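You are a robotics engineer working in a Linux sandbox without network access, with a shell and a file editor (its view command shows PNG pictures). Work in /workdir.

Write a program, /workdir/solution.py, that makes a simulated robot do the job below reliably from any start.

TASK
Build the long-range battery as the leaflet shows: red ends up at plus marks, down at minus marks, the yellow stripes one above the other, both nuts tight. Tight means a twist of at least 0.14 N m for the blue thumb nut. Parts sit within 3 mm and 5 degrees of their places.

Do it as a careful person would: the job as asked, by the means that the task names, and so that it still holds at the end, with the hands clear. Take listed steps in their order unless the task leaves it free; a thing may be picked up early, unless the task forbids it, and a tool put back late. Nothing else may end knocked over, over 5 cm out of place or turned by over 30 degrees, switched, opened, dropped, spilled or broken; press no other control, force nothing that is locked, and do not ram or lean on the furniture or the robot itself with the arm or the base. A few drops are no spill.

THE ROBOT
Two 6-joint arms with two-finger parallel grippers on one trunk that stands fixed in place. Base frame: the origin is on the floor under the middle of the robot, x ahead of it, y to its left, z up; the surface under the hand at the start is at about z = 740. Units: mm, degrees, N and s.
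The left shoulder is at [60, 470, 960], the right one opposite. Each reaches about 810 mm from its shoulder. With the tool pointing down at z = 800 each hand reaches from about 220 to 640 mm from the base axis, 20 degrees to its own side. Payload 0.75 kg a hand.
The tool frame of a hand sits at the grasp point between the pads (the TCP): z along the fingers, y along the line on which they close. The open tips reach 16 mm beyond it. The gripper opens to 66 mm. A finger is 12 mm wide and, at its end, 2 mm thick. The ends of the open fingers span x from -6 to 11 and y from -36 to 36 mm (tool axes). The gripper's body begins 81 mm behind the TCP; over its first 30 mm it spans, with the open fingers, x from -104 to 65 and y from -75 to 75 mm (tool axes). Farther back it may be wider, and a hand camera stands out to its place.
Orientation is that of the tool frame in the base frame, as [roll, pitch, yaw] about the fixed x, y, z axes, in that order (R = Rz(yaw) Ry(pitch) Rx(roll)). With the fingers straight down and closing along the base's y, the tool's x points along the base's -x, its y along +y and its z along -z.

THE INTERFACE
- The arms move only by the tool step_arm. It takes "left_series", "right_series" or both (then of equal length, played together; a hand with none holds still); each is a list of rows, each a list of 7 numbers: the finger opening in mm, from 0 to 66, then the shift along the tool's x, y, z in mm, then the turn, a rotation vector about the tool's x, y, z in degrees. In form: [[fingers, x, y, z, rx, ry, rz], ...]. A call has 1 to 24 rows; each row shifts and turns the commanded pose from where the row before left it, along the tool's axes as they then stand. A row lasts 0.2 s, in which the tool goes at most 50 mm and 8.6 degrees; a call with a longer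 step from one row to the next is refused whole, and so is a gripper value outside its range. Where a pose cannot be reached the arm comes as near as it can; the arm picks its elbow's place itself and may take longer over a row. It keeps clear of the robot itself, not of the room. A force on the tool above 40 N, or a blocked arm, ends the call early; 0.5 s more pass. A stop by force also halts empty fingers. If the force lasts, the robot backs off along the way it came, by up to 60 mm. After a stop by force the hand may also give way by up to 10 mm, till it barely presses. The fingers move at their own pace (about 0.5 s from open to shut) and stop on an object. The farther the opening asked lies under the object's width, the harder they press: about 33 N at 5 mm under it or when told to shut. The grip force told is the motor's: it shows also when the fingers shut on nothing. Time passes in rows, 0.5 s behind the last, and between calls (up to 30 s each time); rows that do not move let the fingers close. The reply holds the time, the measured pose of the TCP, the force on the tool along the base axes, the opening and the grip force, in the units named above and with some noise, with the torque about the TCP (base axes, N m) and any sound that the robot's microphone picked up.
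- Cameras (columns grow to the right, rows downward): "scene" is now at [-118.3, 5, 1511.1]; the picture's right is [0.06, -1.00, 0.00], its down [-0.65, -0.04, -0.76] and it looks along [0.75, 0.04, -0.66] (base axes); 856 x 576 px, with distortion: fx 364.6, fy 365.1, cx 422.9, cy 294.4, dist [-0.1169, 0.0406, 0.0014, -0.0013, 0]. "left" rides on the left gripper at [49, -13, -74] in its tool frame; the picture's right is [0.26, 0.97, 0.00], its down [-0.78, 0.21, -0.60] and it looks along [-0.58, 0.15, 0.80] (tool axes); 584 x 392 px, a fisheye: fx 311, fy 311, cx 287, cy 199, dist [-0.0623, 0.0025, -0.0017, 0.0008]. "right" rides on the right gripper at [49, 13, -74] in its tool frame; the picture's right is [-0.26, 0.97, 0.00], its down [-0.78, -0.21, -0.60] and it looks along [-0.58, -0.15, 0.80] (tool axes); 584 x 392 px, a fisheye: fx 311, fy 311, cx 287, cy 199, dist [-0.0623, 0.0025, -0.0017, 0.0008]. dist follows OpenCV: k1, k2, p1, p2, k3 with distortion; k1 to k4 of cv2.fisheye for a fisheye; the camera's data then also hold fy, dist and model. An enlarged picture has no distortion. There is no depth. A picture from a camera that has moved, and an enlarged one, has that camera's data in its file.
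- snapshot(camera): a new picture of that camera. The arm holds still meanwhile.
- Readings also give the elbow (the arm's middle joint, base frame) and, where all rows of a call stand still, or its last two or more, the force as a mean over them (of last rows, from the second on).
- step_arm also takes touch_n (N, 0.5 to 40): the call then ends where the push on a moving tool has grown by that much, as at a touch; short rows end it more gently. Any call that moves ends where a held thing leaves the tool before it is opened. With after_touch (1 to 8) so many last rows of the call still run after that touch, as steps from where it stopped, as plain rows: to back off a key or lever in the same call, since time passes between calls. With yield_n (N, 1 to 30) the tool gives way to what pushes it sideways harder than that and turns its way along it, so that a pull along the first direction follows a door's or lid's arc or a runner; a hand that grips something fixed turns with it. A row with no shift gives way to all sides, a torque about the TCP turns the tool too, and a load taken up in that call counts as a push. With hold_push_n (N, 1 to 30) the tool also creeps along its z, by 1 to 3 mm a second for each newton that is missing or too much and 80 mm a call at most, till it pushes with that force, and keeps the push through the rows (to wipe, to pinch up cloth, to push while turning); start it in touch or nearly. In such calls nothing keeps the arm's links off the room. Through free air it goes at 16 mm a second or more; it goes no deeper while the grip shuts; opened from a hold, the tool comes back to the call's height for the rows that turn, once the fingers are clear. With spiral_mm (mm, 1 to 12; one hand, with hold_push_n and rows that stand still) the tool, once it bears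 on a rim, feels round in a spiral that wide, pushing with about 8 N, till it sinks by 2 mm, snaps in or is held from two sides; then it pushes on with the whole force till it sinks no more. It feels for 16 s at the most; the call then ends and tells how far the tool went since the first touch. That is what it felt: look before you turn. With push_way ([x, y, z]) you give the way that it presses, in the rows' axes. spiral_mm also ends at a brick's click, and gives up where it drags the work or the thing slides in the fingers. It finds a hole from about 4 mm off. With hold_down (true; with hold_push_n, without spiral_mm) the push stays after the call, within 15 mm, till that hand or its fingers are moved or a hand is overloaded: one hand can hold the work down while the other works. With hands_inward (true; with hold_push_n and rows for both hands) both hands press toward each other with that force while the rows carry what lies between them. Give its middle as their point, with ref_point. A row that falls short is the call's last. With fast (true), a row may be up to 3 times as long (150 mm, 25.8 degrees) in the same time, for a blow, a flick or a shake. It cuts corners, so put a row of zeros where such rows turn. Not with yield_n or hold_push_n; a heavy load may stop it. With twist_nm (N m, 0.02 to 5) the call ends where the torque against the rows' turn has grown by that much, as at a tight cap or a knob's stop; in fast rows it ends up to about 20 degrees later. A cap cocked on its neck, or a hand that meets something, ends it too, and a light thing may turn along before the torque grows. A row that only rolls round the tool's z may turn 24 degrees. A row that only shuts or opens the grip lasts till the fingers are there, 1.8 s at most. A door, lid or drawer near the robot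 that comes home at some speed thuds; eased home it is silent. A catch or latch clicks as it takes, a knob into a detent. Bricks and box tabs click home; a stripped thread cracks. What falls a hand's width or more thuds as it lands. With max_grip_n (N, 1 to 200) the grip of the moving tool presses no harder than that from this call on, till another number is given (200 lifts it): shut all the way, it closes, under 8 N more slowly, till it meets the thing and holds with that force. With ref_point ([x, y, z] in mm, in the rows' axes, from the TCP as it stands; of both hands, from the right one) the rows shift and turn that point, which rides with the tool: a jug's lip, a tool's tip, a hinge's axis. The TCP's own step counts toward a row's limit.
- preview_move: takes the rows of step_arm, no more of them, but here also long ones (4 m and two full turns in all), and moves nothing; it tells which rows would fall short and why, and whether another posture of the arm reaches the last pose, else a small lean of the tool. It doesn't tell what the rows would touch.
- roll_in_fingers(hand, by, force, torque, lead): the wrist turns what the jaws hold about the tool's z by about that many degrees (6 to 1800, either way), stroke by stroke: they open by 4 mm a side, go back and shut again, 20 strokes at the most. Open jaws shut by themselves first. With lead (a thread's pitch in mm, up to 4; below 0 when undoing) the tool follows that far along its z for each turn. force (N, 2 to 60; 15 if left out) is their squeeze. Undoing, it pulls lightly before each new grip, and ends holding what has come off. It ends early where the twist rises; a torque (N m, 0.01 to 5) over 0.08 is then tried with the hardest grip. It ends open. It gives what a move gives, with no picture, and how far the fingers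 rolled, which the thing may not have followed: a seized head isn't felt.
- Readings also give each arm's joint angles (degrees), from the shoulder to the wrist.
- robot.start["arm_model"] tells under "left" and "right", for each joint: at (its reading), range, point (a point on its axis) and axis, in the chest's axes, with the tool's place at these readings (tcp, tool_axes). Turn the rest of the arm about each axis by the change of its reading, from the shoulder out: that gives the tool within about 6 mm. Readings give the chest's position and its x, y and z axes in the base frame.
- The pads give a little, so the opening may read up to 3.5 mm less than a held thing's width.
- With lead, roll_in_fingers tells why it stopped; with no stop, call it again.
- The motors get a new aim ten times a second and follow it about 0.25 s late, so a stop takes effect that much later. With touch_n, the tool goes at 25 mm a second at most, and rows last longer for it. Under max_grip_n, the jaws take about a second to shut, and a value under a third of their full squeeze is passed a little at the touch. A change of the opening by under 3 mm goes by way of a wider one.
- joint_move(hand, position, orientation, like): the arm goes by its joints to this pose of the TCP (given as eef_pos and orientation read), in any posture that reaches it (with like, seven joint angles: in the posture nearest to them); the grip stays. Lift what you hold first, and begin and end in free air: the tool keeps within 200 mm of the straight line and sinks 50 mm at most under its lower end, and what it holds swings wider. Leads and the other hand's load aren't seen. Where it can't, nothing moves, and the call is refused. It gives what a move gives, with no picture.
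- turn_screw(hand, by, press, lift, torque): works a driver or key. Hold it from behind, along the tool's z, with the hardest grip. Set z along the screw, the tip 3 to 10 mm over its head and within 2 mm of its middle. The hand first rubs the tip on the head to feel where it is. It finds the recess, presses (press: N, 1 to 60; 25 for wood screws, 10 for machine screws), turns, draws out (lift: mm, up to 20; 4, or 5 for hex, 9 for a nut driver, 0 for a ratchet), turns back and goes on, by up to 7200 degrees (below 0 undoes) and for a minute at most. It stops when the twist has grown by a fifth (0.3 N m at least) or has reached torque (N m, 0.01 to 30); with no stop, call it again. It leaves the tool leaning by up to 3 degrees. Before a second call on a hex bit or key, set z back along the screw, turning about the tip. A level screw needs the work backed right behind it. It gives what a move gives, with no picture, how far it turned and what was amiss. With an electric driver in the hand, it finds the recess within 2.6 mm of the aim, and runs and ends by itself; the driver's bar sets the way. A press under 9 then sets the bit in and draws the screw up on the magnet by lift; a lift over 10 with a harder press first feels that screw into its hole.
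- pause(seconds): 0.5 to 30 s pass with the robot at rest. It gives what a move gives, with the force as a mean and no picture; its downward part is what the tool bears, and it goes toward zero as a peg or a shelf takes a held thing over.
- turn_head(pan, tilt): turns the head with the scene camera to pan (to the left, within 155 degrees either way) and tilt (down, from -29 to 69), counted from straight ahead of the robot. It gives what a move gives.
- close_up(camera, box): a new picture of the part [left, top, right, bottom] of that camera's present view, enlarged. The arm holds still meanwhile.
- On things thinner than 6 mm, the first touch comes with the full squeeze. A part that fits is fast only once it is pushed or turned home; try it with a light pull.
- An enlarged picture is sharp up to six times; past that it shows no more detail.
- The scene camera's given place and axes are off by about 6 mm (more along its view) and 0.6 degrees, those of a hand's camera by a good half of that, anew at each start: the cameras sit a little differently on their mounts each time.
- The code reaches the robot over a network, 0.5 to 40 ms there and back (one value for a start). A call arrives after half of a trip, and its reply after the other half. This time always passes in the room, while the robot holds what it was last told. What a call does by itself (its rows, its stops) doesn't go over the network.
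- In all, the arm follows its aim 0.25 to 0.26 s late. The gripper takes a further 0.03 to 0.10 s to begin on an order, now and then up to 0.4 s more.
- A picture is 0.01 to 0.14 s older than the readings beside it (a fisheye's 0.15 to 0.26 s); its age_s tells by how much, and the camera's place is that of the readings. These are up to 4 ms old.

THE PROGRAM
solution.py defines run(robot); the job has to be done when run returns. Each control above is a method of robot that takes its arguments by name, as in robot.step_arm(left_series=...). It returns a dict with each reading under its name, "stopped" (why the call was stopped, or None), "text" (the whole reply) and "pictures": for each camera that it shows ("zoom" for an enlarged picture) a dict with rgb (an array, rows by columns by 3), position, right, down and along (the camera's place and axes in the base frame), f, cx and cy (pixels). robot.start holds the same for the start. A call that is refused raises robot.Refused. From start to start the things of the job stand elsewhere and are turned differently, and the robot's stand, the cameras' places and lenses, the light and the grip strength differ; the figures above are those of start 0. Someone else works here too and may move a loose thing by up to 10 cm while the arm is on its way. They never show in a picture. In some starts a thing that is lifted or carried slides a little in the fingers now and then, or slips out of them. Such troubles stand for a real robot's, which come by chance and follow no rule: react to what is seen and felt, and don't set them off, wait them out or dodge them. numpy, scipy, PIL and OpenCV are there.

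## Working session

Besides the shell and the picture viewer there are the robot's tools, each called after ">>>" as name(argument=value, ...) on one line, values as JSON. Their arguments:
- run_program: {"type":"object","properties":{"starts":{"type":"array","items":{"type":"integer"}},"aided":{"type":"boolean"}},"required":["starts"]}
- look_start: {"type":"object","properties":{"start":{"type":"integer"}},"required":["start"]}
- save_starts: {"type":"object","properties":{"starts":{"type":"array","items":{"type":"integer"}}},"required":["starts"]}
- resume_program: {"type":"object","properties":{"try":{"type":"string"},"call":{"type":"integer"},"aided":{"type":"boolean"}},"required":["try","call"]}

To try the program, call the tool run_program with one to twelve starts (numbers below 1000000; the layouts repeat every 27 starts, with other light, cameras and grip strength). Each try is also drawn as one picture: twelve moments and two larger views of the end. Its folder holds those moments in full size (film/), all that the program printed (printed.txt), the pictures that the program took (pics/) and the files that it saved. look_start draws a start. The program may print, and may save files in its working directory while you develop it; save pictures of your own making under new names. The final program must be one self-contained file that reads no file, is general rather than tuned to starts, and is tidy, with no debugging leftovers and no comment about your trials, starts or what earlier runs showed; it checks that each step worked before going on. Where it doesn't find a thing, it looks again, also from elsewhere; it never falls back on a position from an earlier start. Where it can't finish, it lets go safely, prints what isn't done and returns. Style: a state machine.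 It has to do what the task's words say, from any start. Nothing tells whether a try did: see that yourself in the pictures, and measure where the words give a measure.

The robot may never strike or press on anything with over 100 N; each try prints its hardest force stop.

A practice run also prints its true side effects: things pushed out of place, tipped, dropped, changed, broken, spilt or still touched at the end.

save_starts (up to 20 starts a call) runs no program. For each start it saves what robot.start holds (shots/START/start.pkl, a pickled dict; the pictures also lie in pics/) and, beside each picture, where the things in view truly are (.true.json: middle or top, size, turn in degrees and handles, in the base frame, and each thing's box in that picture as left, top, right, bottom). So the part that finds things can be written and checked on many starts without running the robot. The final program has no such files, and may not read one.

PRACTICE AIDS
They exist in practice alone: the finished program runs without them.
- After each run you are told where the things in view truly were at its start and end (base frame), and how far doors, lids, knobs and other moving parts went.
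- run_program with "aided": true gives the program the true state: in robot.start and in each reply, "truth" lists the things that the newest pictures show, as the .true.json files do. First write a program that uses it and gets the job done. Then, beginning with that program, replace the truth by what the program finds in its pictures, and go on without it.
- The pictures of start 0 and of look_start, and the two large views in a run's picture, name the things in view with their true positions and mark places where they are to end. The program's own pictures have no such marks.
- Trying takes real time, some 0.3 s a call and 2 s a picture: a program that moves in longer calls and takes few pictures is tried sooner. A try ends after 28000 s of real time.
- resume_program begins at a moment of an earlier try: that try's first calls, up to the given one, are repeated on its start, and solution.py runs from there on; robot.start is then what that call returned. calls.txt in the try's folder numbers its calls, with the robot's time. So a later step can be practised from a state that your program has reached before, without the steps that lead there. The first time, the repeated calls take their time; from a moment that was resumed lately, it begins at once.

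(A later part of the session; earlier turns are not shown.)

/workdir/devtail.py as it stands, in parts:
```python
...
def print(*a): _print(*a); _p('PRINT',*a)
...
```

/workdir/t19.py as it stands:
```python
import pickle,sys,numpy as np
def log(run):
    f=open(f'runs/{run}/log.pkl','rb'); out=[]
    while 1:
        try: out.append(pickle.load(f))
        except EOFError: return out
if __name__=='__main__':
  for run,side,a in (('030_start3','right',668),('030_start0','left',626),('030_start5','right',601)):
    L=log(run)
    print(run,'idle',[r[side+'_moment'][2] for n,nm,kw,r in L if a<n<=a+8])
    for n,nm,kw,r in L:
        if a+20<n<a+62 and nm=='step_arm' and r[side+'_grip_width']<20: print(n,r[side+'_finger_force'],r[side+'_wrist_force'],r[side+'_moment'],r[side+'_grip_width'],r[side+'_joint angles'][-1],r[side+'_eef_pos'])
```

View /tmp/m.png

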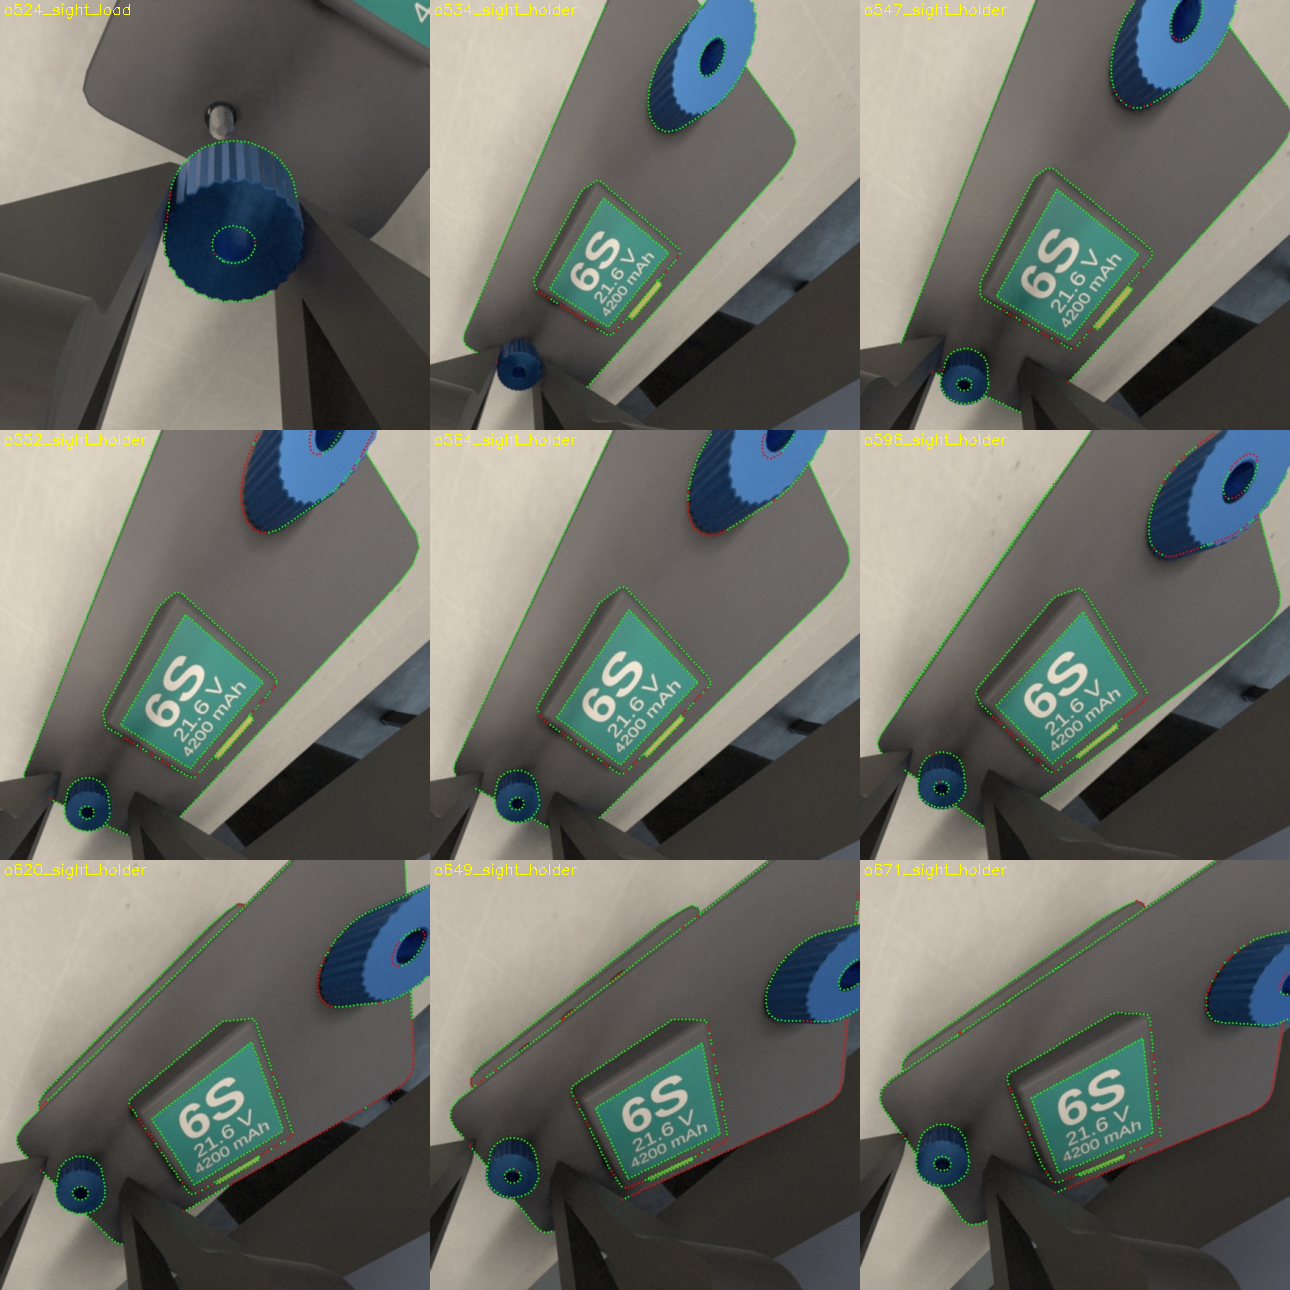

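```bash
cd /workdir; grep "mount\| cal " runs/044_start2/dev.txt | cut -c1-120; grep -h mount runs/044_start*/dev.txt | cut -d' ' -f3- | tr '\n' ';'; python3 - <<'EOF'
from t19 import log
for n,nm,kw,r in log('044_start2'):
    if (538<n<555 or 594<n<602) and 'left_eef_pos' in r: print(n,nm,r.get('t'),r.get('left_eef_pos'),r['left_orientation'],r.get('left_grip_width'),r.get('left_wrist_force'),r['left_moment'],r['left_joint angles'],r.get('sound'),len(kw.get('left_series',[])))
EOF
ls runs/044_start2/film | tr '\n' ' '
```

```text
#4 t5   mount True [ 48.3 -10.8 -72.8]
#8 t9   mount True [ 53.2  13.9 -73.9]
#17 t26   cal [-0.2 -0.3 -0.2  3.5 -0.6 -3.1 -9.8 -7.7  0.3  0.  -0.1]
#20 t31   cal [ -0.5  -0.7   0.9   4.4  -2.5  -4.  -10.1  -6.6   8.5   0.3   0.8]
#23 t37   cal [-0.9 -0.7  0.3  4.2 -2.5 -4.1 -8.  -1.5 11.9  0.8  1.2]
#57 t105   cal [-0.2  0.  -0.   0.8  1.4 -0.3  7.   4.1  0.5  0.   0. ]
#60 t111   cal [-0.8  0.1 -0.3  0.8  1.6 -0.9  2.1  5.7 -0.6  0.1  0. ]
#64 t118   cal [-1.   0.4 -0.5  0.7  1.7 -1.1  0.2  6.4 -0.1  0.2 -0.1]
#108 t175   cal [ -0.5  -0.3  -0.2   4.4  -0.6  -3.4 -12.9  -5.1   0.4   0.   -0.1]
#111 t180   cal [-1.  -1.2  0.8  4.4 -2.  -4.2 -9.6 -2.5  7.   1.   0.6]
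#115 t188   cal [ -0.9  -0.3  -0.9   4.   -2.1  -3.9 -11.2   4.   13.8   1.8   0.6]
#554 t784 !! step_arm stopped in row 12 (left hand): the torque grew by the amount asked; the commanded pose is  
#586 t818 !! step_arm stopped in row 11 (left hand): the torque grew by the amount asked; the commanded pose is  
#598 t835 !! step_arm stopped in row 12 (left hand): the torque grew by the amount asked; the commanded pose is  
#622 t862 !! step_arm stopped in row 11 (left hand): the torque grew by the amount asked; the commanded pose is  
#651 t894 !! step_arm stopped in row 11 (left hand): the torque grew by the amount asked; the commanded pose is  
#678 t924 !! step_arm stopped in row 9 (left hand): the torque grew by the amount asked; the commanded pose is n 
#700 t948 !! step_arm stopped in row 6 (left hand): the torque grew by the amount asked; the commanded pose is n 
#707 t957 !! step_arm stopped in row 10 (left hand): the torque grew by the amount asked; the commanded pose is  
#733 t1006 !! step_arm stopped in row 21 (left hand): the torque grew by the amount asked; the commanded pose is  
  mount True [ 48.1 -13.9 -74.8];  mount True [ 52.2  11.3 -76.6];  mount True [ 54.6 -12.3 -74.7];  mount True [ 44.3  10.1 -74.8];  mount True [ 49.4 -12.9 -72.4];  mount True [ 46.   12.3 -75.1];  mount True [ 51.8 -13.3 -72. ];  mount True [ 51.2  14.2 -70.8];  mount True [ 44.7 -11.8 -70.9];  mount True [ 47.7  12.7 -77.9];  mount True [ 51.  -13.3 -72.8];  mount True [ 49.5  11.5 -76.3];  mount True [ 46.7 -12.4 -69.8];  mount True [ 50.9  12.1 -75.8];  mount True [ 48.3 -10.8 -72.8];  mount True [ 53.2  13.9 -73.9];!! step_arm stopped in row 12 (left hand): the torque grew by the amount asked; the commanded pose is  ;!! step_arm stopped in row 11 (left hand): the torque grew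 by the amount asked; the commanded pose is  ;!! step_arm stopped in row 12 (left hand): the torque grew by the amount asked; the commanded pose is  ;!! step_arm stopped in row 11 (left hand): the torque grew by the amount asked; the commanded pose is  ;!! step_arm stopped in row 11 (left hand): the torque grew by the amount asked; the commanded pose is  ;!! step_arm stopped in row 9 (left hand): the torque grew by the amount asked; the commanded pose is n ;!! step_arm stopped in row 6 (left hand): the torque grew by the amount asked; the commanded pose is n ;!! step_arm stopped in row 10 (left hand): the torque grew by the amount asked; the commanded pose is  ;!! step_arm stopped in row 21 (left hand): the torque grew by the amount asked; the commanded pose is  ;  mount True [ 51.9 -11.9 -77.7];  mount True [ 46.8  13.7 -72.1];  mount True [ 51.1 -14.6 -78. ];  mount True [ 50.9  10.6 -72.5];  mount True [ 51.5  -8.6 -78. ];  mount True [ 44.2  11.4 -72.8];  mount True [ 47.3 -14.1 -74.7];  mount True [ 50.9  14.3 -75.7];539 step_arm 762.9 [323.8, 48.3, 843.1] [175.9, 1.1, -76.3] 17.6 [-4.0, 4.8, 3.8] [-0.18, -0.12, 0.07] [56.5, 37.6, 0.0, 75.7, 3.8, 69.1, 158.8] None 5
540 step_arm 768.0 [322.3, 52.1, 842.2] [178.0, 4.7, -34.4] 17.6 [-2.0, 2.9, 7.9] [-0.01, 0.08, 0.13] [56.4, 37.7, 0.0, 75.8, 3.8, 70.0, -159.3] None 23
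541 step_arm 769.3 [324.3, 49.9, 840.7] [177.8, 3.9, -35.1] 34.3 [-0.6, 1.2, 1.7] [-0.01, 0.03, 0.06] [56.4, 37.9, 0.0, 75.8, 3.7, 69.1, -160.0] None 3
542 step_arm 770.0 [326.8, 45.4, 840.5] [177.1, 2.6, -34.9] 34.3 [2.5, -3.0, 0.4] [0.04, 0.0, -0.05] [56.4, 37.9, 0.0, 75.8, 3.9, 67.6, -160.0] None 1
543 step_arm 773.3 [322.2, 43.6, 841.8] [176.1, -0.2, -76.1] 34.3 [-1.5, 3.1, 0.5] [-0.02, -0.02, -0.05] [56.9, 37.5, 0.0, 76.3, 4.1, 67.4, 159.2] None 14
544 pause 774.4 [322.2, 43.8, 841.8] [176.1, -0.1, -75.7] 34.3 [-2.0, 2.8, 0.7] [-0.09, -0.01, -0.07] [56.9, 37.5, 0.0, 76.3, 4.1, 67.4, 159.6] None 0
546 pause 776.2 [322.4, 43.8, 841.7] [176.1, -0.1, -75.7] 34.3 [-1.7, 3.3, 0.7] [-0.09, -0.01, -0.04] [56.9, 37.5, 0.0, 76.2, 4.1, 67.5, 159.6] None 0
548 step_arm 778.3 [322.4, 47.0, 838.1] [176.1, 0.0, -75.1] 34.3 [2.9, -8.6, 3.2] [0.02, 0.05, -0.04] [56.7, 37.3, 0.0, 77.3, 4.1, 66.7, 159.9] None 1
549 step_arm 779.4 [322.5, 47.4, 838.3] [176.9, -2.6, -114.3] 34.3 [2.2, -5.9, 1.3] [-0.13, 0.03, 0.11] [56.6, 37.2, 0.0, 77.5, 4.3, 66.5, 120.4] None 2
550 step_arm 780.4 [323.7, 49.9, 838.3] [175.9, 0.0, -75.6] 34.3 [1.7, -3.2, 0.9] [-0.01, -0.07, -0.09] [56.3, 37.1, 0.0, 77.7, 4.2, 66.6, 158.9] None 2
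551 pause 781.4 [323.7, 50.4, 838.4] [175.8, 0.2, -75.4] 34.3 [-0.2, -1.7, 0.4] [-0.07, -0.08, -0.14] [56.3, 37.1, 0.0, 77.7, 4.3, 66.7, 159.2] None 0
553 step_arm 783.6 [326.0, 51.6, 838.5] [175.8, 0.2, -74.8] 17.6 [1.9, -3.2, 2.5] [0.08, -0.04, -0.1] [56.0, 37.1, 0.0, 77.7, 4.2, 66.7, 159.4] None 3
554 step_arm 788.9 [326.5, 52.1, 838.1] [-176.6, -2.2, 137.6] 17.6 [1.7, 0.5, 0.7] [-0.04, 0.04, -0.18] [55.9, 37.1, 0.0, 77.8, 4.2, 66.6, 11.9] None 23
595 pause 832.5 [316.0, 57.6, 838.1] [176.0, 0.3, -74.7] 34.3 [2.1, -1.1, 2.9] [0.04, -0.02, -0.05] [56.6, 35.2, 0.0, 81.3, 4.2, 65.1, 160.1] None 0
597 step_arm 834.6 [317.6, 58.7, 838.1] [176.1, 0.2, -74.5] 17.2 [2.2, -1.6, 4.4] [0.13, 0.04, -0.06] [56.5, 35.1, 0.0, 81.3, 4.0, 65.0, 160.2] None 3
598 step_arm 839.2 [314.8, 56.9, 838.3] [-176.6, -2.3, 137.0] 17.2 [0.8, 1.2, 0.9] [-0.08, -0.04, -0.19] [56.7, 35.2, 0.0, 81.2, 4.3, 65.1, 11.9] None 23
599 step_arm 840.5 [313.9, 56.2, 838.3] [-176.5, -2.3, 137.3] 34.3 [0.3, -0.5, 0.4] [0.05, 0.01, -0.05] [56.8, 35.2, 0.0, 81.2, 4.4, 65.1, 12.3] None 3
600 step_arm 841.3 [314.1, 57.1, 838.3] [-176.6, -2.4, 137.4] 34.3 [0.6, -1.5, 0.5] [-0.05, 0.01, -0.03] [56.8, 35.2, 0.0, 81.2, 4.2, 65.2, 12.3] None 1
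601 step_arm 843.2 [311.3, 56.3, 839.4] [175.8, 0.5, -75.2] 34.3 [-1.7, 2.1, 1.9] [-0.03, 0.03, -0.06] [57.1, 35.1, 0.0, 81.2, 4.2, 65.5, 160.1] None 7
00_0s.png 01_62s.png 02_125s.png 03_199s.png 04_311s.png 05_478s.png 06_781s.png 07_963s.png 08_1186s.png 09_1457s.png 10_1791s.png 11_2183s.png 
```

```bash
cd /workdir; wc -l src/*.py; ls runs | tail -20
```

```text
   93 src/a_geom.py
  246 src/b_vision.py
  150 src/c_shapes.py
  203 src/d_scene.py
  285 src/e_arm.py
  222 src/f_plan.py
  581 src/g_job.py
 1780 total
039_start2
040_start10
040_start7
040_start8
040_start9
041_start4
042_start4
043_start4
044_start0
044_start11
044_start12
044_start13
044_start14
044_start15
044_start16
044_start2
044_start5
044_start6
044_start7
044_start8
```

```bash
cd /workdir; cat src/g_job.py
```

```text
# ---------------------------------------------------------------- the job

HALVES = [box((200, 780), (10, 630), (TABLE,)), box((200, 780), (-480, 130), (TABLE,))]
SPIN_GRIP, FIRM_GRIP = (0.6, 0, 16.5), (2.7, 0, 16.5)     # on the wrist's axis; nearer the middle of the pads
NUT_GRIP_HEIGHT = 85.5
STROKE_END, FIRM_STROKE = 160.0, 98.0       # in a longer stroke a firm grip would squeeze the nut out
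FIRM_ANGLES = (-145, -15)   # from the holder's middle to the tool's x: the pads stand across the battery's pull
RUN_DOWN_TURN = 2050.0      # to just over the lid; one nut alone, run further, would tip it
SEATED_TWIST, SNUG_TWIST, TIGHT_TWIST = 0.04, 0.12, 0.17
PROOF = 0.11                # the sum of readings beyond TIGHT_TWIST that noise does not reach
DRAGGED = 14.0              # only a tight nut drags the battery round so far in one stroke
SLIPPING_TURN = 730.0       # far more than a seated nut can follow
LOOKOUTS = [level(x, y, TABLE + 240) for x in (330, 530) for y in (-200, 60, 320)]
PATIENCE, MOST_STATES = 12, 500


def building_order(plus):
    """The leaflet's steps: each sort of part with its places in the holder."""
    return [(RED_UP, [level(*socket, SOCKET_FLOOR) for socket in SOCKETS if socket in plus]),
            (RED_DOWN, [level(*socket, SOCKET_FLOOR) for socket in SOCKETS if socket not in plus]),
            (LID, [level(0, 0, CELL_TOP)]), (NUT, [level(*stud, LID_TOP) for stud in STUDS])]


class Job:
    """The state machine: each state is a method that returns the next one."""

    def __init__(self, robot):
        self.link = Link(robot)
        self.arms = [Arm(self.link, side) for side in ("left", "right")]
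        self.arm = self.arms[0]             # the one at work
        self.order = building_order([socket for socket in SOCKETS if mark(socket).tone == RED])
        self.lens = self.ground = None
        self.holder = self.approved = None  # its pose; the pose at which it was judged well placed
        self.frame = None                   # its pose as the working hand sees it
        self.loose, self.built = [], []     # things on the table; things in the holder's frame
        self.move = self.held = None        # the present carry; the load's pose in the tool frame
        self.over_place = False             # a part that leaves the fingers now may be in its place
        self.missed = []                    # where a part was looked for in vain
        self.screwing = []                  # the states still to come for the nuts, each with its nut
        self.turned = {}                    # for each nut: degrees run down
        self.trim = np.zeros(6)             # what the joint commands need to centre the fingers on a nut
        self.stroke = -STROKE_END           # the last joint's angle where a stroke begins
        self.slipped = 0.0                  # degrees turned against the present nut since it met its seat
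        self.setbacks = 0                   # troubles since the last success

    def run(self):
        state = self.prepare
        for count in itertools.count():
            if self.setbacks >= PATIENCE or count >= MOST_STATES:
                state = self.give_up
            try:
                state = state()
            except (Trouble, ValueError) as trouble:
                print(f"{state.__name__}: {trouble}")
                self.setbacks += 1
                state = None if state == self.give_up else self.recover
            if state is None:
                return

    # ------------------------------------------------------------ what is known

    def steps(self):
        """The steps that remain, with the places that are still empty."""
        steps = [(kind, [place for place in places if not any(thing.pose is place for thing in self.built)])
                 for kind, places in self.order]
        return [(kind, places) for kind, places in steps if places]

    def things(self):
        """All that stands on the table."""
        if self.holder is None or self.held is not None and self.move.kind is HOLDER:
            return self.loose
        return self.loose + [Thing(HOLDER, self.holder)] + [thing.within(self.holder) for thing in self.built]

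    def top(self):
        return LID_TOP if any(thing.kind is LID for thing in self.built) else HOLDER_TOP

    def assembly(self):
        """The shape of the holder with what is built into it."""
        shape = list(HOLDER.shape)
        for index, thing in enumerate(self.built):
            rise, slack = 0.0, 0.4
            if thing.kind is NUT:
                rise, slack = max(RUN_DOWN_TURN - self.turned.get(thing, 0), 0) * THREAD_PITCH / 360, 0.8
            shape += moved(thing.shape(slack, f"part {index}"), level(0, 0, rise - 0.3))
        return shape

    def planner(self, *arms):
        return Planner(arms or self.arms, self.ground, 3.0 * self.setbacks)

    def nearest_arm(self, place):
        return min(self.arms, key=lambda arm: gap(pose(arm.shoulder), place))

    # ------------------------------------------------------------ going and looking

    def go_over(self, arm, tool, least):
        """Takes the hand, high enough for all on the way, to at least so far above that pose."""
        start, width, margin = arm.tool, 90.0, 32.0
        body = np.vstack([part.points for part in fingers(arm.opening) + HAND_BODY])
        if self.held is not None and arm is self.arm:
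            load = apply(self.held, self.move.kind.cloud)
            body, width = np.vstack([body, load]), max(width, norm(load[:, :2], axis=1).max() + 40)
            margin += 28 if self.move.kind is HOLDER else 6     # a load makes the arm sag
        route = [start, tool]
        if max(start[0, 3], tool[0, 3]) > 560 and gap(start, tool) > 150:
            near, far = sorted(route, key=lambda end: end[0, 3])
            rotation = arm.true(0.65 * arm.solve(far) + 0.35 * arm.solve(near))[:3, :3]
            route.insert(1, pose((0.65 * far[0, 3] + 0.35 * near[0, 3], far[1, 3], tool[2, 3]), rotation))
        track = np.vstack([np.linspace(a[:2, 3], b[:2, 3], 20) for a, b in zip(route, route[1:])])
        cloud = np.vstack([(0, 0, TABLE)] + [thing.cloud() for thing in self.things()])
        beside = norm(cloud[:, None, :2] - track, axis=2).min(1) < width
        hang = max(-(body @ end[2, :3]).min() for end in route)
        z = max(cloud[beside, 2].max(initial=TABLE) + margin + hang, tool[2, 3] + least)
        route = [raised(end, max(z - end[2, 3], 0)) for end in route]
        if route[0][2, 3] > start[2, 3] + 5:
            arm.move(route[0])
        arm.move(*route[1:])
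        arm.jump(arm.within_reach(route[-1]))

    def park(self, arm):
        side = np.sign(arm.shoulder[1])
        parking = pose((300, 500 * side, 990), downward(7 * side))
        if gap(arm.tool, parking) > 40:
            if self.holder is None:
                arm.jump(parking)
            else:
                self.go_over(arm, raised(parking, -70), 70)

    def scene_view(self, points):
        pixels = self.lens.pixels(apply(inv(self.lens.frame), points))
        half = (np.ptp(pixels, axis=0) / self.lens.size).max() * self.lens.size / 2
        centre = np.clip((pixels.min(0) + pixels.max(0)) / 2, half, self.lens.size - half)
        return self.link.close_up("scene", np.r_[centre - half, centre + half])

    def closer_looks(self):
        """Surveys by the hands' cameras, of one part of the table after another."""
        for place in sorted(LOOKOUTS, key=lambda place: gap(place, self.move.source) if self.move else 0):
            arm = self.nearest_arm(place)
            tool = pose(place[:3, 3], downward(arm.heading(place)))
            arm.jump(tool)
            view = arm.picture(apply(tool, box((-170, 30), (-200, 200), (240,))), 220)
            self.park(arm)
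            yield Survey([view])

    def sight(self, kind, guess, search):
        """Where the hand's camera sees a part that is about to be taken."""
        margin = box((-search, search), (-search, search), (0,))
        view = self.arm.picture((apply(guess, kind.cloud[::7])[:, None] + margin).reshape(-1, 3))
        spread = (1, 1, 0.1, 8, 8, 2) if kind.round else (1, 1, 3, 8, 8, 3)
        if tilt_of(guess) > 45:
            spread = (6, 1, 0.1, 2, 8, 8)
        screens = [part for thing in self.things() if gap(thing.pose, guess) < 120 for part in thing.shape()]
        match = self.arm.locate(view, kind.shape, [guess], spread, search, screens)
        if match.quality() < (0.65 if kind.round and not self.setbacks else 0.45):
            raise Trouble(f"the {kind.name} is not where it was")
        return match.found

    def sight_load(self):
        """Looks at how the part sits in the fingers."""
        arm, kind = self.arm, self.move.kind
        view = arm.picture(apply(arm.tool @ self.held, kind.cloud))
        pivot = pose((3, 0, 9))
        guesses = [raised(arm.tool @ pivot @ pose(rotation=turn((0, angle, 0))) @ inv(pivot) @ self.held, -drop)
                   for drop in (0, 6, 12) for angle in (0, -7, 7)]
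        match = arm.locate(view, kind.shape, guesses, (3, 3, 0.1 if kind.round else 2, 2.5, 2.5, 2.5), 6)
        if match.quality() > 0.35:
            self.held = inv(arm.tool) @ match.found

    def sight_holder(self, search, least=0.4, guesses=()):
        """Corrects `frame`, from afar with a search or from near by."""
        arm, (a, b) = self.arm, (63 + search, 40 + search)
        view = arm.picture(apply(self.frame, box((-a, a), (-b, b), (self.top(),))))
        if search > 10:
            guesses = [*guesses, *(self.frame @ level(0, 0, 0, yaw) for yaw in (-6, 6))]
        screens = [] if self.held is None else moved(self.move.kind.shape, arm.tool @ self.held)
        spread = (1, 1, 2, 6, 6, 3) if search > 10 else (0.4, 0.4, 1, 3, 3, 1.5)
        match = arm.locate(view, self.assembly(), [self.frame, *guesses], spread, search, screens)
        if match.quality() < least:
            raise Trouble("the holder is not where it was")
        if match.quality() > 0.35:
            self.frame = match.found
        return match

    # ------------------------------------------------------------ states: getting ready

    def prepare(self):
        for arm in self.arms:
            self.park(arm)
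            for opening in (46, 36, 54):
                arm.grip(opening)
                if arm.find_camera():
                    break
        self.link.call("turn_head", pan=6, tilt=52)
        self.lens = Lens(self.link.call("snapshot", camera="scene")["pictures"]["scene"])
        return self.survey

    def survey(self):
        for arm in self.arms:
            self.park(arm)
        survey = Survey([self.scene_view(half) for half in HALVES])
        for look in itertools.chain([survey], self.closer_looks()):
            holder = look.holder(self.assembly(), self.holder)
            if holder is not None:
                break
        else:
            raise Trouble("the holder is not to be seen")
        self.holder, self.loose = holder, survey.loose_things(holder, self.assembly())
        for kind, places in self.steps():
            if kind in (RED_UP, RED_DOWN) and sum(thing.kind is kind for thing in self.loose) < len(places):
                for cell in survey.strays(kind, moved(self.assembly(), holder)):
                    axis = apply(cell.pose, box((0,), (0,), range(0, 71, 10)))[:, :2]
                    if all(norm(axis - thing.pose[:2, 3], axis=1).min() > 15 for thing in self.loose):
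                        self.loose.append(cell)
        self.ground = Ground(survey, [thing for thing in self.things() if thing.kind is not NUT], self.ground)
        self.loose = [thing for thing in self.loose if self.ground.bears(thing)]
        return self.choose

    def search(self):
        """Looks from above for a part that the scene camera does not show as it truly lies."""
        kind, screens = self.steps()[0][0], moved(self.assembly(), self.holder)
        for look in self.closer_looks():
            found = look.loose_things(self.holder, self.assembly())
            found += look.strays(kind, screens) if kind.round else []
            parts = [thing for thing in found if thing.kind is kind and self.ground.bears(thing)]
            if parts:
                part = max(parts, key=lambda part: look.fit(kind.shape, part.pose).quality())
                self.loose = [thing for thing in self.loose if thing.kind is not kind] + [part]
                self.missed = [place for place in self.missed if gap(place, part.pose) > 15]
                return self.choose
        raise Trouble(f"no {kind.name} is to be seen")

    def choose(self):
        steps = self.steps()
        if self.held is not None:
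            load = Thing(self.move.kind, self.arm.tool @ self.held)
            self.move = self.planner(self.arm).onward(self.things(), load, self.held, steps[0][1], self.holder)
            return self.carry
        if self.screwing:
            return self.reach_nut
        if not steps:
            return self.inspect
        move, (kind, places) = None, steps[0]
        if kind is not NUT and (self.approved is None or gap(self.approved, self.holder) > 25):
            move = self.planner().work_spot(self.loose, self.holder, self.built, steps)
        if move is None:
            self.approved = self.holder
            parts = [thing for thing in self.loose
                     if thing.kind is kind and all(gap(place, thing.pose) > 15 for place in self.missed)]
            if not parts:
                return self.search
            move = self.planner().next_move(self.things(), parts, places, self.holder)
            if move.cost >= BARRED and tilt_of(move.source) > 45:
                move = cheapest([move] + self.planner().clearing(self.things(), self.loose, move.source))
            if move.cost >= BARRED:
                self.missed.append(move.source)
                self.approved = None
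                raise Trouble(f"there is no way to build the {kind.name} in")
        self.move, self.arm = move, move.arm
        if self.arm.calibrated_at is None or gap(self.arm.calibrated_at, self.holder) > 110:
            return self.calibrate
        return self.fetch

    def calibrate(self):
        """Learns the arm's errors from three looks at the holder."""
        arm, sightings, redness = self.arm, [], 0
        middle = apply(self.holder, (0, 0, self.top()))
        for distance, yaw, lean in ((150, 0, 0), (115, 40, -30), (115, -45, -25)):
            tool = self.planner().viewpoint(arm, self.things(), middle, distance, yaw, lean)
            if sightings:
                arm.move(raised(arm.tool, 25), raised(tool, 25), tool)
            else:
                self.go_over(arm, tool, 0)
                arm.move(tool)
            view = arm.picture(middle + box((-95, 95), (-95, 95), (0,)))
            if sightings:
                match = arm.locate(view, self.assembly(), [self.holder], (2.5, 2.5, 2.5, 6, 6, 6), 15)
            else:
                guesses = [self.holder @ level(0, 0, 0, angle) for angle in (0, -4, 4)]
                match = arm.locate(view, self.assembly(), guesses, (4, 4, 4, 10, 10, 10), 55)
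            if match.quality() < 0.5:
                raise Trouble("the holder is not where it was")
            sightings.append((arm.joints, arm.mount @ match.pose))
            arm.calibrate(sightings, self.holder)
            marks = view.pixels(apply(match.pose, [mark_place(socket) for socket in SOCKETS]))
            redness = redness + view.colours(marks[None])[0] @ TONES[RED]
        if not self.built:
            self.order = building_order([SOCKETS[index] for index in np.argsort(redness)[3:]])
        arm.calibrated_at = self.holder
        self.park(arm)
        return self.choose

    # ------------------------------------------------------------ states: carrying

    def fetch(self):
        arm, move, kind = self.arm, self.move, self.move.kind
        arm.opening = kind.openings[0]
        self.go_over(arm, move.source @ move.grasp, 100)
        self.missed.append(move.source)
        self.loose = [thing for thing in self.loose if thing.kind is not kind or gap(thing.pose, move.source) > 5]
        if kind is HOLDER:
            self.frame = move.source
            source = self.sight_holder(30).found
        else:
            source = self.sight(kind, move.source, 30)
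        arm.move(raised(source @ move.grasp, 35), step=15)
        source = self.sight_holder(10).found if kind is HOLDER else self.sight(kind, source, 12)
        arm.move(source @ move.grasp, step=6)
        if norm((arm.tool - source @ move.grasp)[:3, 3]) > 5:
            raise Trouble(f"the fingers did not get round the {kind.name}")
        if not kind.widths[0] < arm.grip(0) < kind.widths[1]:
            raise Trouble(f"the fingers did not close on the {kind.name}")
        self.held = inv(arm.tool) @ source
        self.missed.pop()
        arm.lift(28, step=7, free=False)
        return self.carry

    def carry(self):
        move = self.move
        tool = move.target @ inv(self.held)
        if move.kind is LID and move.place is not None:
            tool = pose(-50 * tool[:3, 0] * (1, 1, 0)) @ tool
        self.go_over(self.arm, tool, 30)
        self.sight_load()
        return self.set_down if move.place is None else self.insert

    def set_down(self):
        arm, tool = self.arm, self.move.target @ inv(self.held)
        arm.move(raised(tool, 15), step=15)
        arm.move(raised(tool, -3), step=4, free=False)
        if (arm.tool @ self.held)[2, 3] > self.move.target[2, 3] + 12:
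            raise Trouble(f"something lies under the {self.move.kind.name}")
        self.let_go()
        if self.move.kind is HOLDER:
            self.holder = self.move.target
        else:
            self.loose.append(Thing(self.move.kind, self.move.target))
        return self.survey

    def let_go(self):
        self.arm.lift(0.5, free=False)
        self.held = None
        self.arm.grip(self.move.kind.openings[1])
        self.arm.lift(40, step=10)

    def insert(self):
        arm, kind, place = self.arm, self.move.kind, self.move.place
        local = inv(self.holder) @ self.move.target

        def tool(z):
            return self.frame @ raised(local, z - local[2, 3]) @ inv(self.held)

        def height():
            return (inv(self.frame) @ arm.tool @ self.held)[2, 3]

        self.frame = self.holder
        self.sight_holder(25)
        self.over_place = True
        if kind.rim < CELL_TOP:
            arm.move(tool(CELL_TOP + 10), step=15)
            self.sight_holder(8)
        arm.move(tool(kind.rim + 18), step=8)
        for _ in range(4):
            arm.follow([arm.solve(tool(kind.rim)) - (0, lead, 0, 0, 0, 0) for lead in (1.0, 0.7)])
            for _ in range(3):
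                self.sight_holder(0, 0.0 if kind is LID else 0.4)
                if arm.aim(self.held[:3, 3], apply(self.frame, (*place[:2, 3], kind.rim))) < 1:
                    break
            if arm.dip(self.held[:3, 3], apply(self.frame, (*place[:2, 3], kind.rim - 6))[2]) < 4:
                break
            arm.lift(10, free=False)
            self.sight_load()
        else:
            raise Trouble(f"the {kind.name} does not go in")
        if kind is not NUT:
            arm.move(tool(kind.seat - 4), step=4, free=False)
        if abs(height() - kind.seat) > 3:
            raise Trouble(f"the {kind.name} rests {height() - kind.seat:.0f} mm off its seat")
        if kind is NUT:
            return self.start_nut
        self.let_go()
        return self.review

    def review(self):
        """Makes sure that a part which has left the fingers is in its place."""
        part, self.over_place = Thing(self.move.kind, self.move.place), False
        self.built.append(part)
        if self.sight_holder(6, 0.0).quality(f"part {len(self.built) - 1}") < 0.45:
            self.built.pop()
            raise Trouble(f"the {part.kind.name} is not in its place")
        self.note_built(part)
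        return self.survey

    def note_built(self, part):
        print(f"{part.kind.name} built in")
        self.setbacks = 0
        if part.kind is NUT:
            self.screwing = [(self.run_down, part)]
            for other in self.turned:
                self.screwing += [(self.tighten, nut) for nut in (part, other)]
            self.turned[part] = 0.0

    # ------------------------------------------------------------ states: the nuts

    def start_nut(self):
        nut = Thing(NUT, self.move.place)
        self.held, self.over_place, self.trim = None, False, np.zeros(6)
        self.built.append(nut)
        self.note_built(nut)
        self.turned[nut] = STROKE_END - self.arm.joints[5]
        self.arm.spin(STROKE_END, 14)
        return self.run_down

    def lay_stroke(self):
        """Sets where the next stroke begins."""
        state, nut = self.screwing[0]
        self.stroke = -STROKE_END
        if state == self.tighten:
            place = self.frame @ nut.pose
            x, y = (self.frame - place)[:2, 3]
            starts = np.arange(-STROKE_END, STROKE_END - FIRM_STROKE, 2)
            angles = self.arm.heading(place) + 180 - starts - FIRM_STROKE / 2 - np.degrees(np.arctan2(y, x))
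            self.stroke = starts[(np.abs(wrap(angles[:, None] - FIRM_ANGLES)) + (0, 8)).min(1).argmin()]

    def over_nut(self):
        """The point of the pads that takes the nut, and the tool's pose at the start of a stroke."""
        state, nut = self.screwing[0]
        pad = FIRM_GRIP if state == self.tighten else SPIN_GRIP
        point = apply(self.frame, (*nut.pose[:2, 3], NUT_GRIP_HEIGHT))
        rotation = swing(UP, self.frame[:3, 2]) @ downward(self.arm.heading(pose(point)) - self.stroke)
        return pad, pose(point - rotation @ pad, rotation)

    def nut_miss(self):
        """From the point of the pads that takes the nut to the nut."""
        pad, tool = self.over_nut()
        return apply(tool, pad) - apply(self.arm.tool, pad)

    def reach_nut(self):
        state, nut = self.screwing[0]
        arm = self.nearest_arm(self.holder @ nut.pose)
        if arm is not self.arm:
            self.park(self.arm)
            self.arm = arm
        if arm.calibrated_at is None:
            return self.calibrate
        self.frame, self.trim, arm.opening = self.holder, np.zeros(6), 34
        self.lay_stroke()
        if arm.solve(self.over_nut()[1])[2] < JOINT_LOW[2]:
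            raise Trouble("the nut is out of reach")
        self.go_over(arm, self.over_nut()[1], 35)
        self.sight_holder(25)
        arm.move(self.over_nut()[1], step=7)
        return state

    def follow_holder(self):
        """Sees where the holder is, which may have turned along with the nut."""
        axis = self.screwing[0][1].pose
        guesses = [self.frame @ axis @ level(0, 0, 0, -yaw) @ inv(axis) for yaw in (7, 14, 21, 28)]
        if self.sight_holder(4, 0.0, guesses).quality() < 0.6:
            self.sight_holder(25, 0.4, guesses)
        self.holder = level(*self.frame[:2, 3], TABLE, yaw_of(self.frame))

    def release_nut(self):
        if self.arm.opening < 34:
            self.arm.grip(34)

    def regrip(self):
        """Centres the fingers on the nut by the camera and takes it for a new stroke."""
        arm = self.arm
        self.release_nut()
        self.lay_stroke()
        for attempt in range(7):
            joints = np.r_[arm.solve(self.over_nut()[1])[:5], arm.command[5]]
            arm.play([arm.balance(joints) * (1, 1, 1, 1, 1, 0) + self.trim + (0, 0, 0, 0, 0, joints[5])])
            if attempt:
                arm.spin(self.stroke + 40)      # the shaking lets the other joints settle
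            arm.spin(self.stroke)
            self.follow_holder()
            miss = self.nut_miss()
            if norm(miss[:2]) < 1.8 + 0.15 * attempt and -2.5 < miss[2] < 3.5:
                break
            self.trim[:3] += 0.6 * np.linalg.solve(arm.jacobian(arm.joints, SPIN_GRIP)[:, :3], miss)
        else:
            raise Trouble("the fingers do not settle round the nut")
        if not NUT.widths[0] < arm.grip(0) < NUT.widths[1]:
            raise Trouble("the fingers did not close on the nut")

    def leave_nut(self):
        (_, nut), self.setbacks, self.slipped = self.screwing.pop(0), 0, 0.0
        if self.screwing and self.screwing[0][1] is nut:
            return self.screwing[0][0]
        self.release_nut()
        self.arm.lift(35, step=10)
        return self.reach_nut if self.screwing else self.survey

    def run_down(self):
        nut = self.screwing[0][1]
        while (rest := RUN_DOWN_TURN - self.turned[nut]) > 40:
            self.regrip()
            free = self.arm.spin(min(rest - STROKE_END, STROKE_END), 14, twist_nm=SNUG_TWIST)
            self.turned[nut] += self.arm.joints[5] + STROKE_END
            if not free and self.turned[nut] > RUN_DOWN_TURN - 500:
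                break
        print(f"nut run down by {self.turned[nut]:.0f} degrees")
        return self.leave_nut()

    def tighten(self):
        """Turns a nut in steps till its twist reads high, till it drags the battery round, or till
        the fingers have long slipped on it.  A weak grip bites better in long, brisk steps."""
        arm, nut = self.arm, self.screwing[0][1]
        self.release_nut()
        arm.spin(min(arm.command[5], STROKE_END - 96))
        friction = np.mean([arm.twist(12) for _ in range(8)])
        twists, surplus, tight = [], 0.0, False
        while not tight:
            if len(twists) > 100:
                raise Trouble("the nut does not get tight")
            self.regrip()
            start, step = self.frame, np.interp(arm.read("finger_force"), (26, 32), (46, 16))
            while not tight and arm.command[5] + step < self.stroke + FIRM_STROKE:
                twists.append(arm.twist(step) - friction)
                if arm.read("grip_width") < NUT.widths[0]:
                    raise Trouble("the nut has left the fingers")
                surplus = max(surplus + twists[-1] - TIGHT_TWIST, 0)
                if np.mean(twists[-3:]) > SEATED_TWIST:
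                    self.slipped += step
                    self.follow_holder()
                dragged = yaw_of(inv(self.frame) @ start) > DRAGGED and twists[-1] > SNUG_TWIST
                tight = surplus > PROOF or dragged or self.slipped > SLIPPING_TURN
                if norm(self.nut_miss()[:2]) > 3:
                    break
        print(f"nut tightened with up to {max(twists):.2f} N m")
        return self.leave_nut()

    # ------------------------------------------------------------ states: the end

    def inspect(self):
        self.frame = self.holder
        middle = apply(self.holder, (0, 0, LID_TOP))
        self.go_over(self.arm, self.planner().viewpoint(self.arm, self.things(), middle, 100, 0, -30), 0)
        match = self.sight_holder(25)
        self.park(self.arm)
        amiss = [thing.kind.name for index, thing in enumerate(self.built)
                 if thing.kind in (LID, NUT) and match.quality(f"part {index}") < 0.5]
        print(f"not seen in its seat: {', '.join(amiss)}" if amiss else "the battery is built")
        return None

    def recover(self):
        """Frees the hand, or keeps what it still holds, and takes it up."""
        arm, move, width = self.arm, self.move, self.arm.read("grip_width")
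        if self.held is not None and not move.kind.widths[0] < width < move.kind.widths[1]:
            self.held = None
        if self.held is None and arm.opening < 5:
            arm.grip(np.clip(width + 12, 26, 66))
        arm.lift(np.clip(920 - arm.tool[2, 3], 1, 60), step=10, free=False)
        if self.held is None and self.over_place:
            return self.review
        self.over_place = False
        if self.held is not None and move.kind is HOLDER:
            move.source, move.target = move.target, move.source
            return self.carry
        return self.survey if self.lens else self.prepare

    def give_up(self):
        """Tells what is left to do, stands a load on the table and takes the hands away."""
        left = [f"building a {kind.name} in" for kind, places in self.steps() for _ in places]
        print("not done:", ", ".join(left + ["tightening the nuts"] * bool(left or self.screwing)) or "the last look")
        self.recover()
        if self.held is not None:
            if self.move.kind is not HOLDER:
                load = Thing(self.move.kind, self.arm.tool @ self.held)
                self.move = self.planner(self.arm).onward(self.things(), load, self.held, [], self.holder)
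            self.carry()
            self.set_down()
        for arm in self.arms:
            self.park(arm)
        return None


def run(robot):
    Job(robot).run()
```

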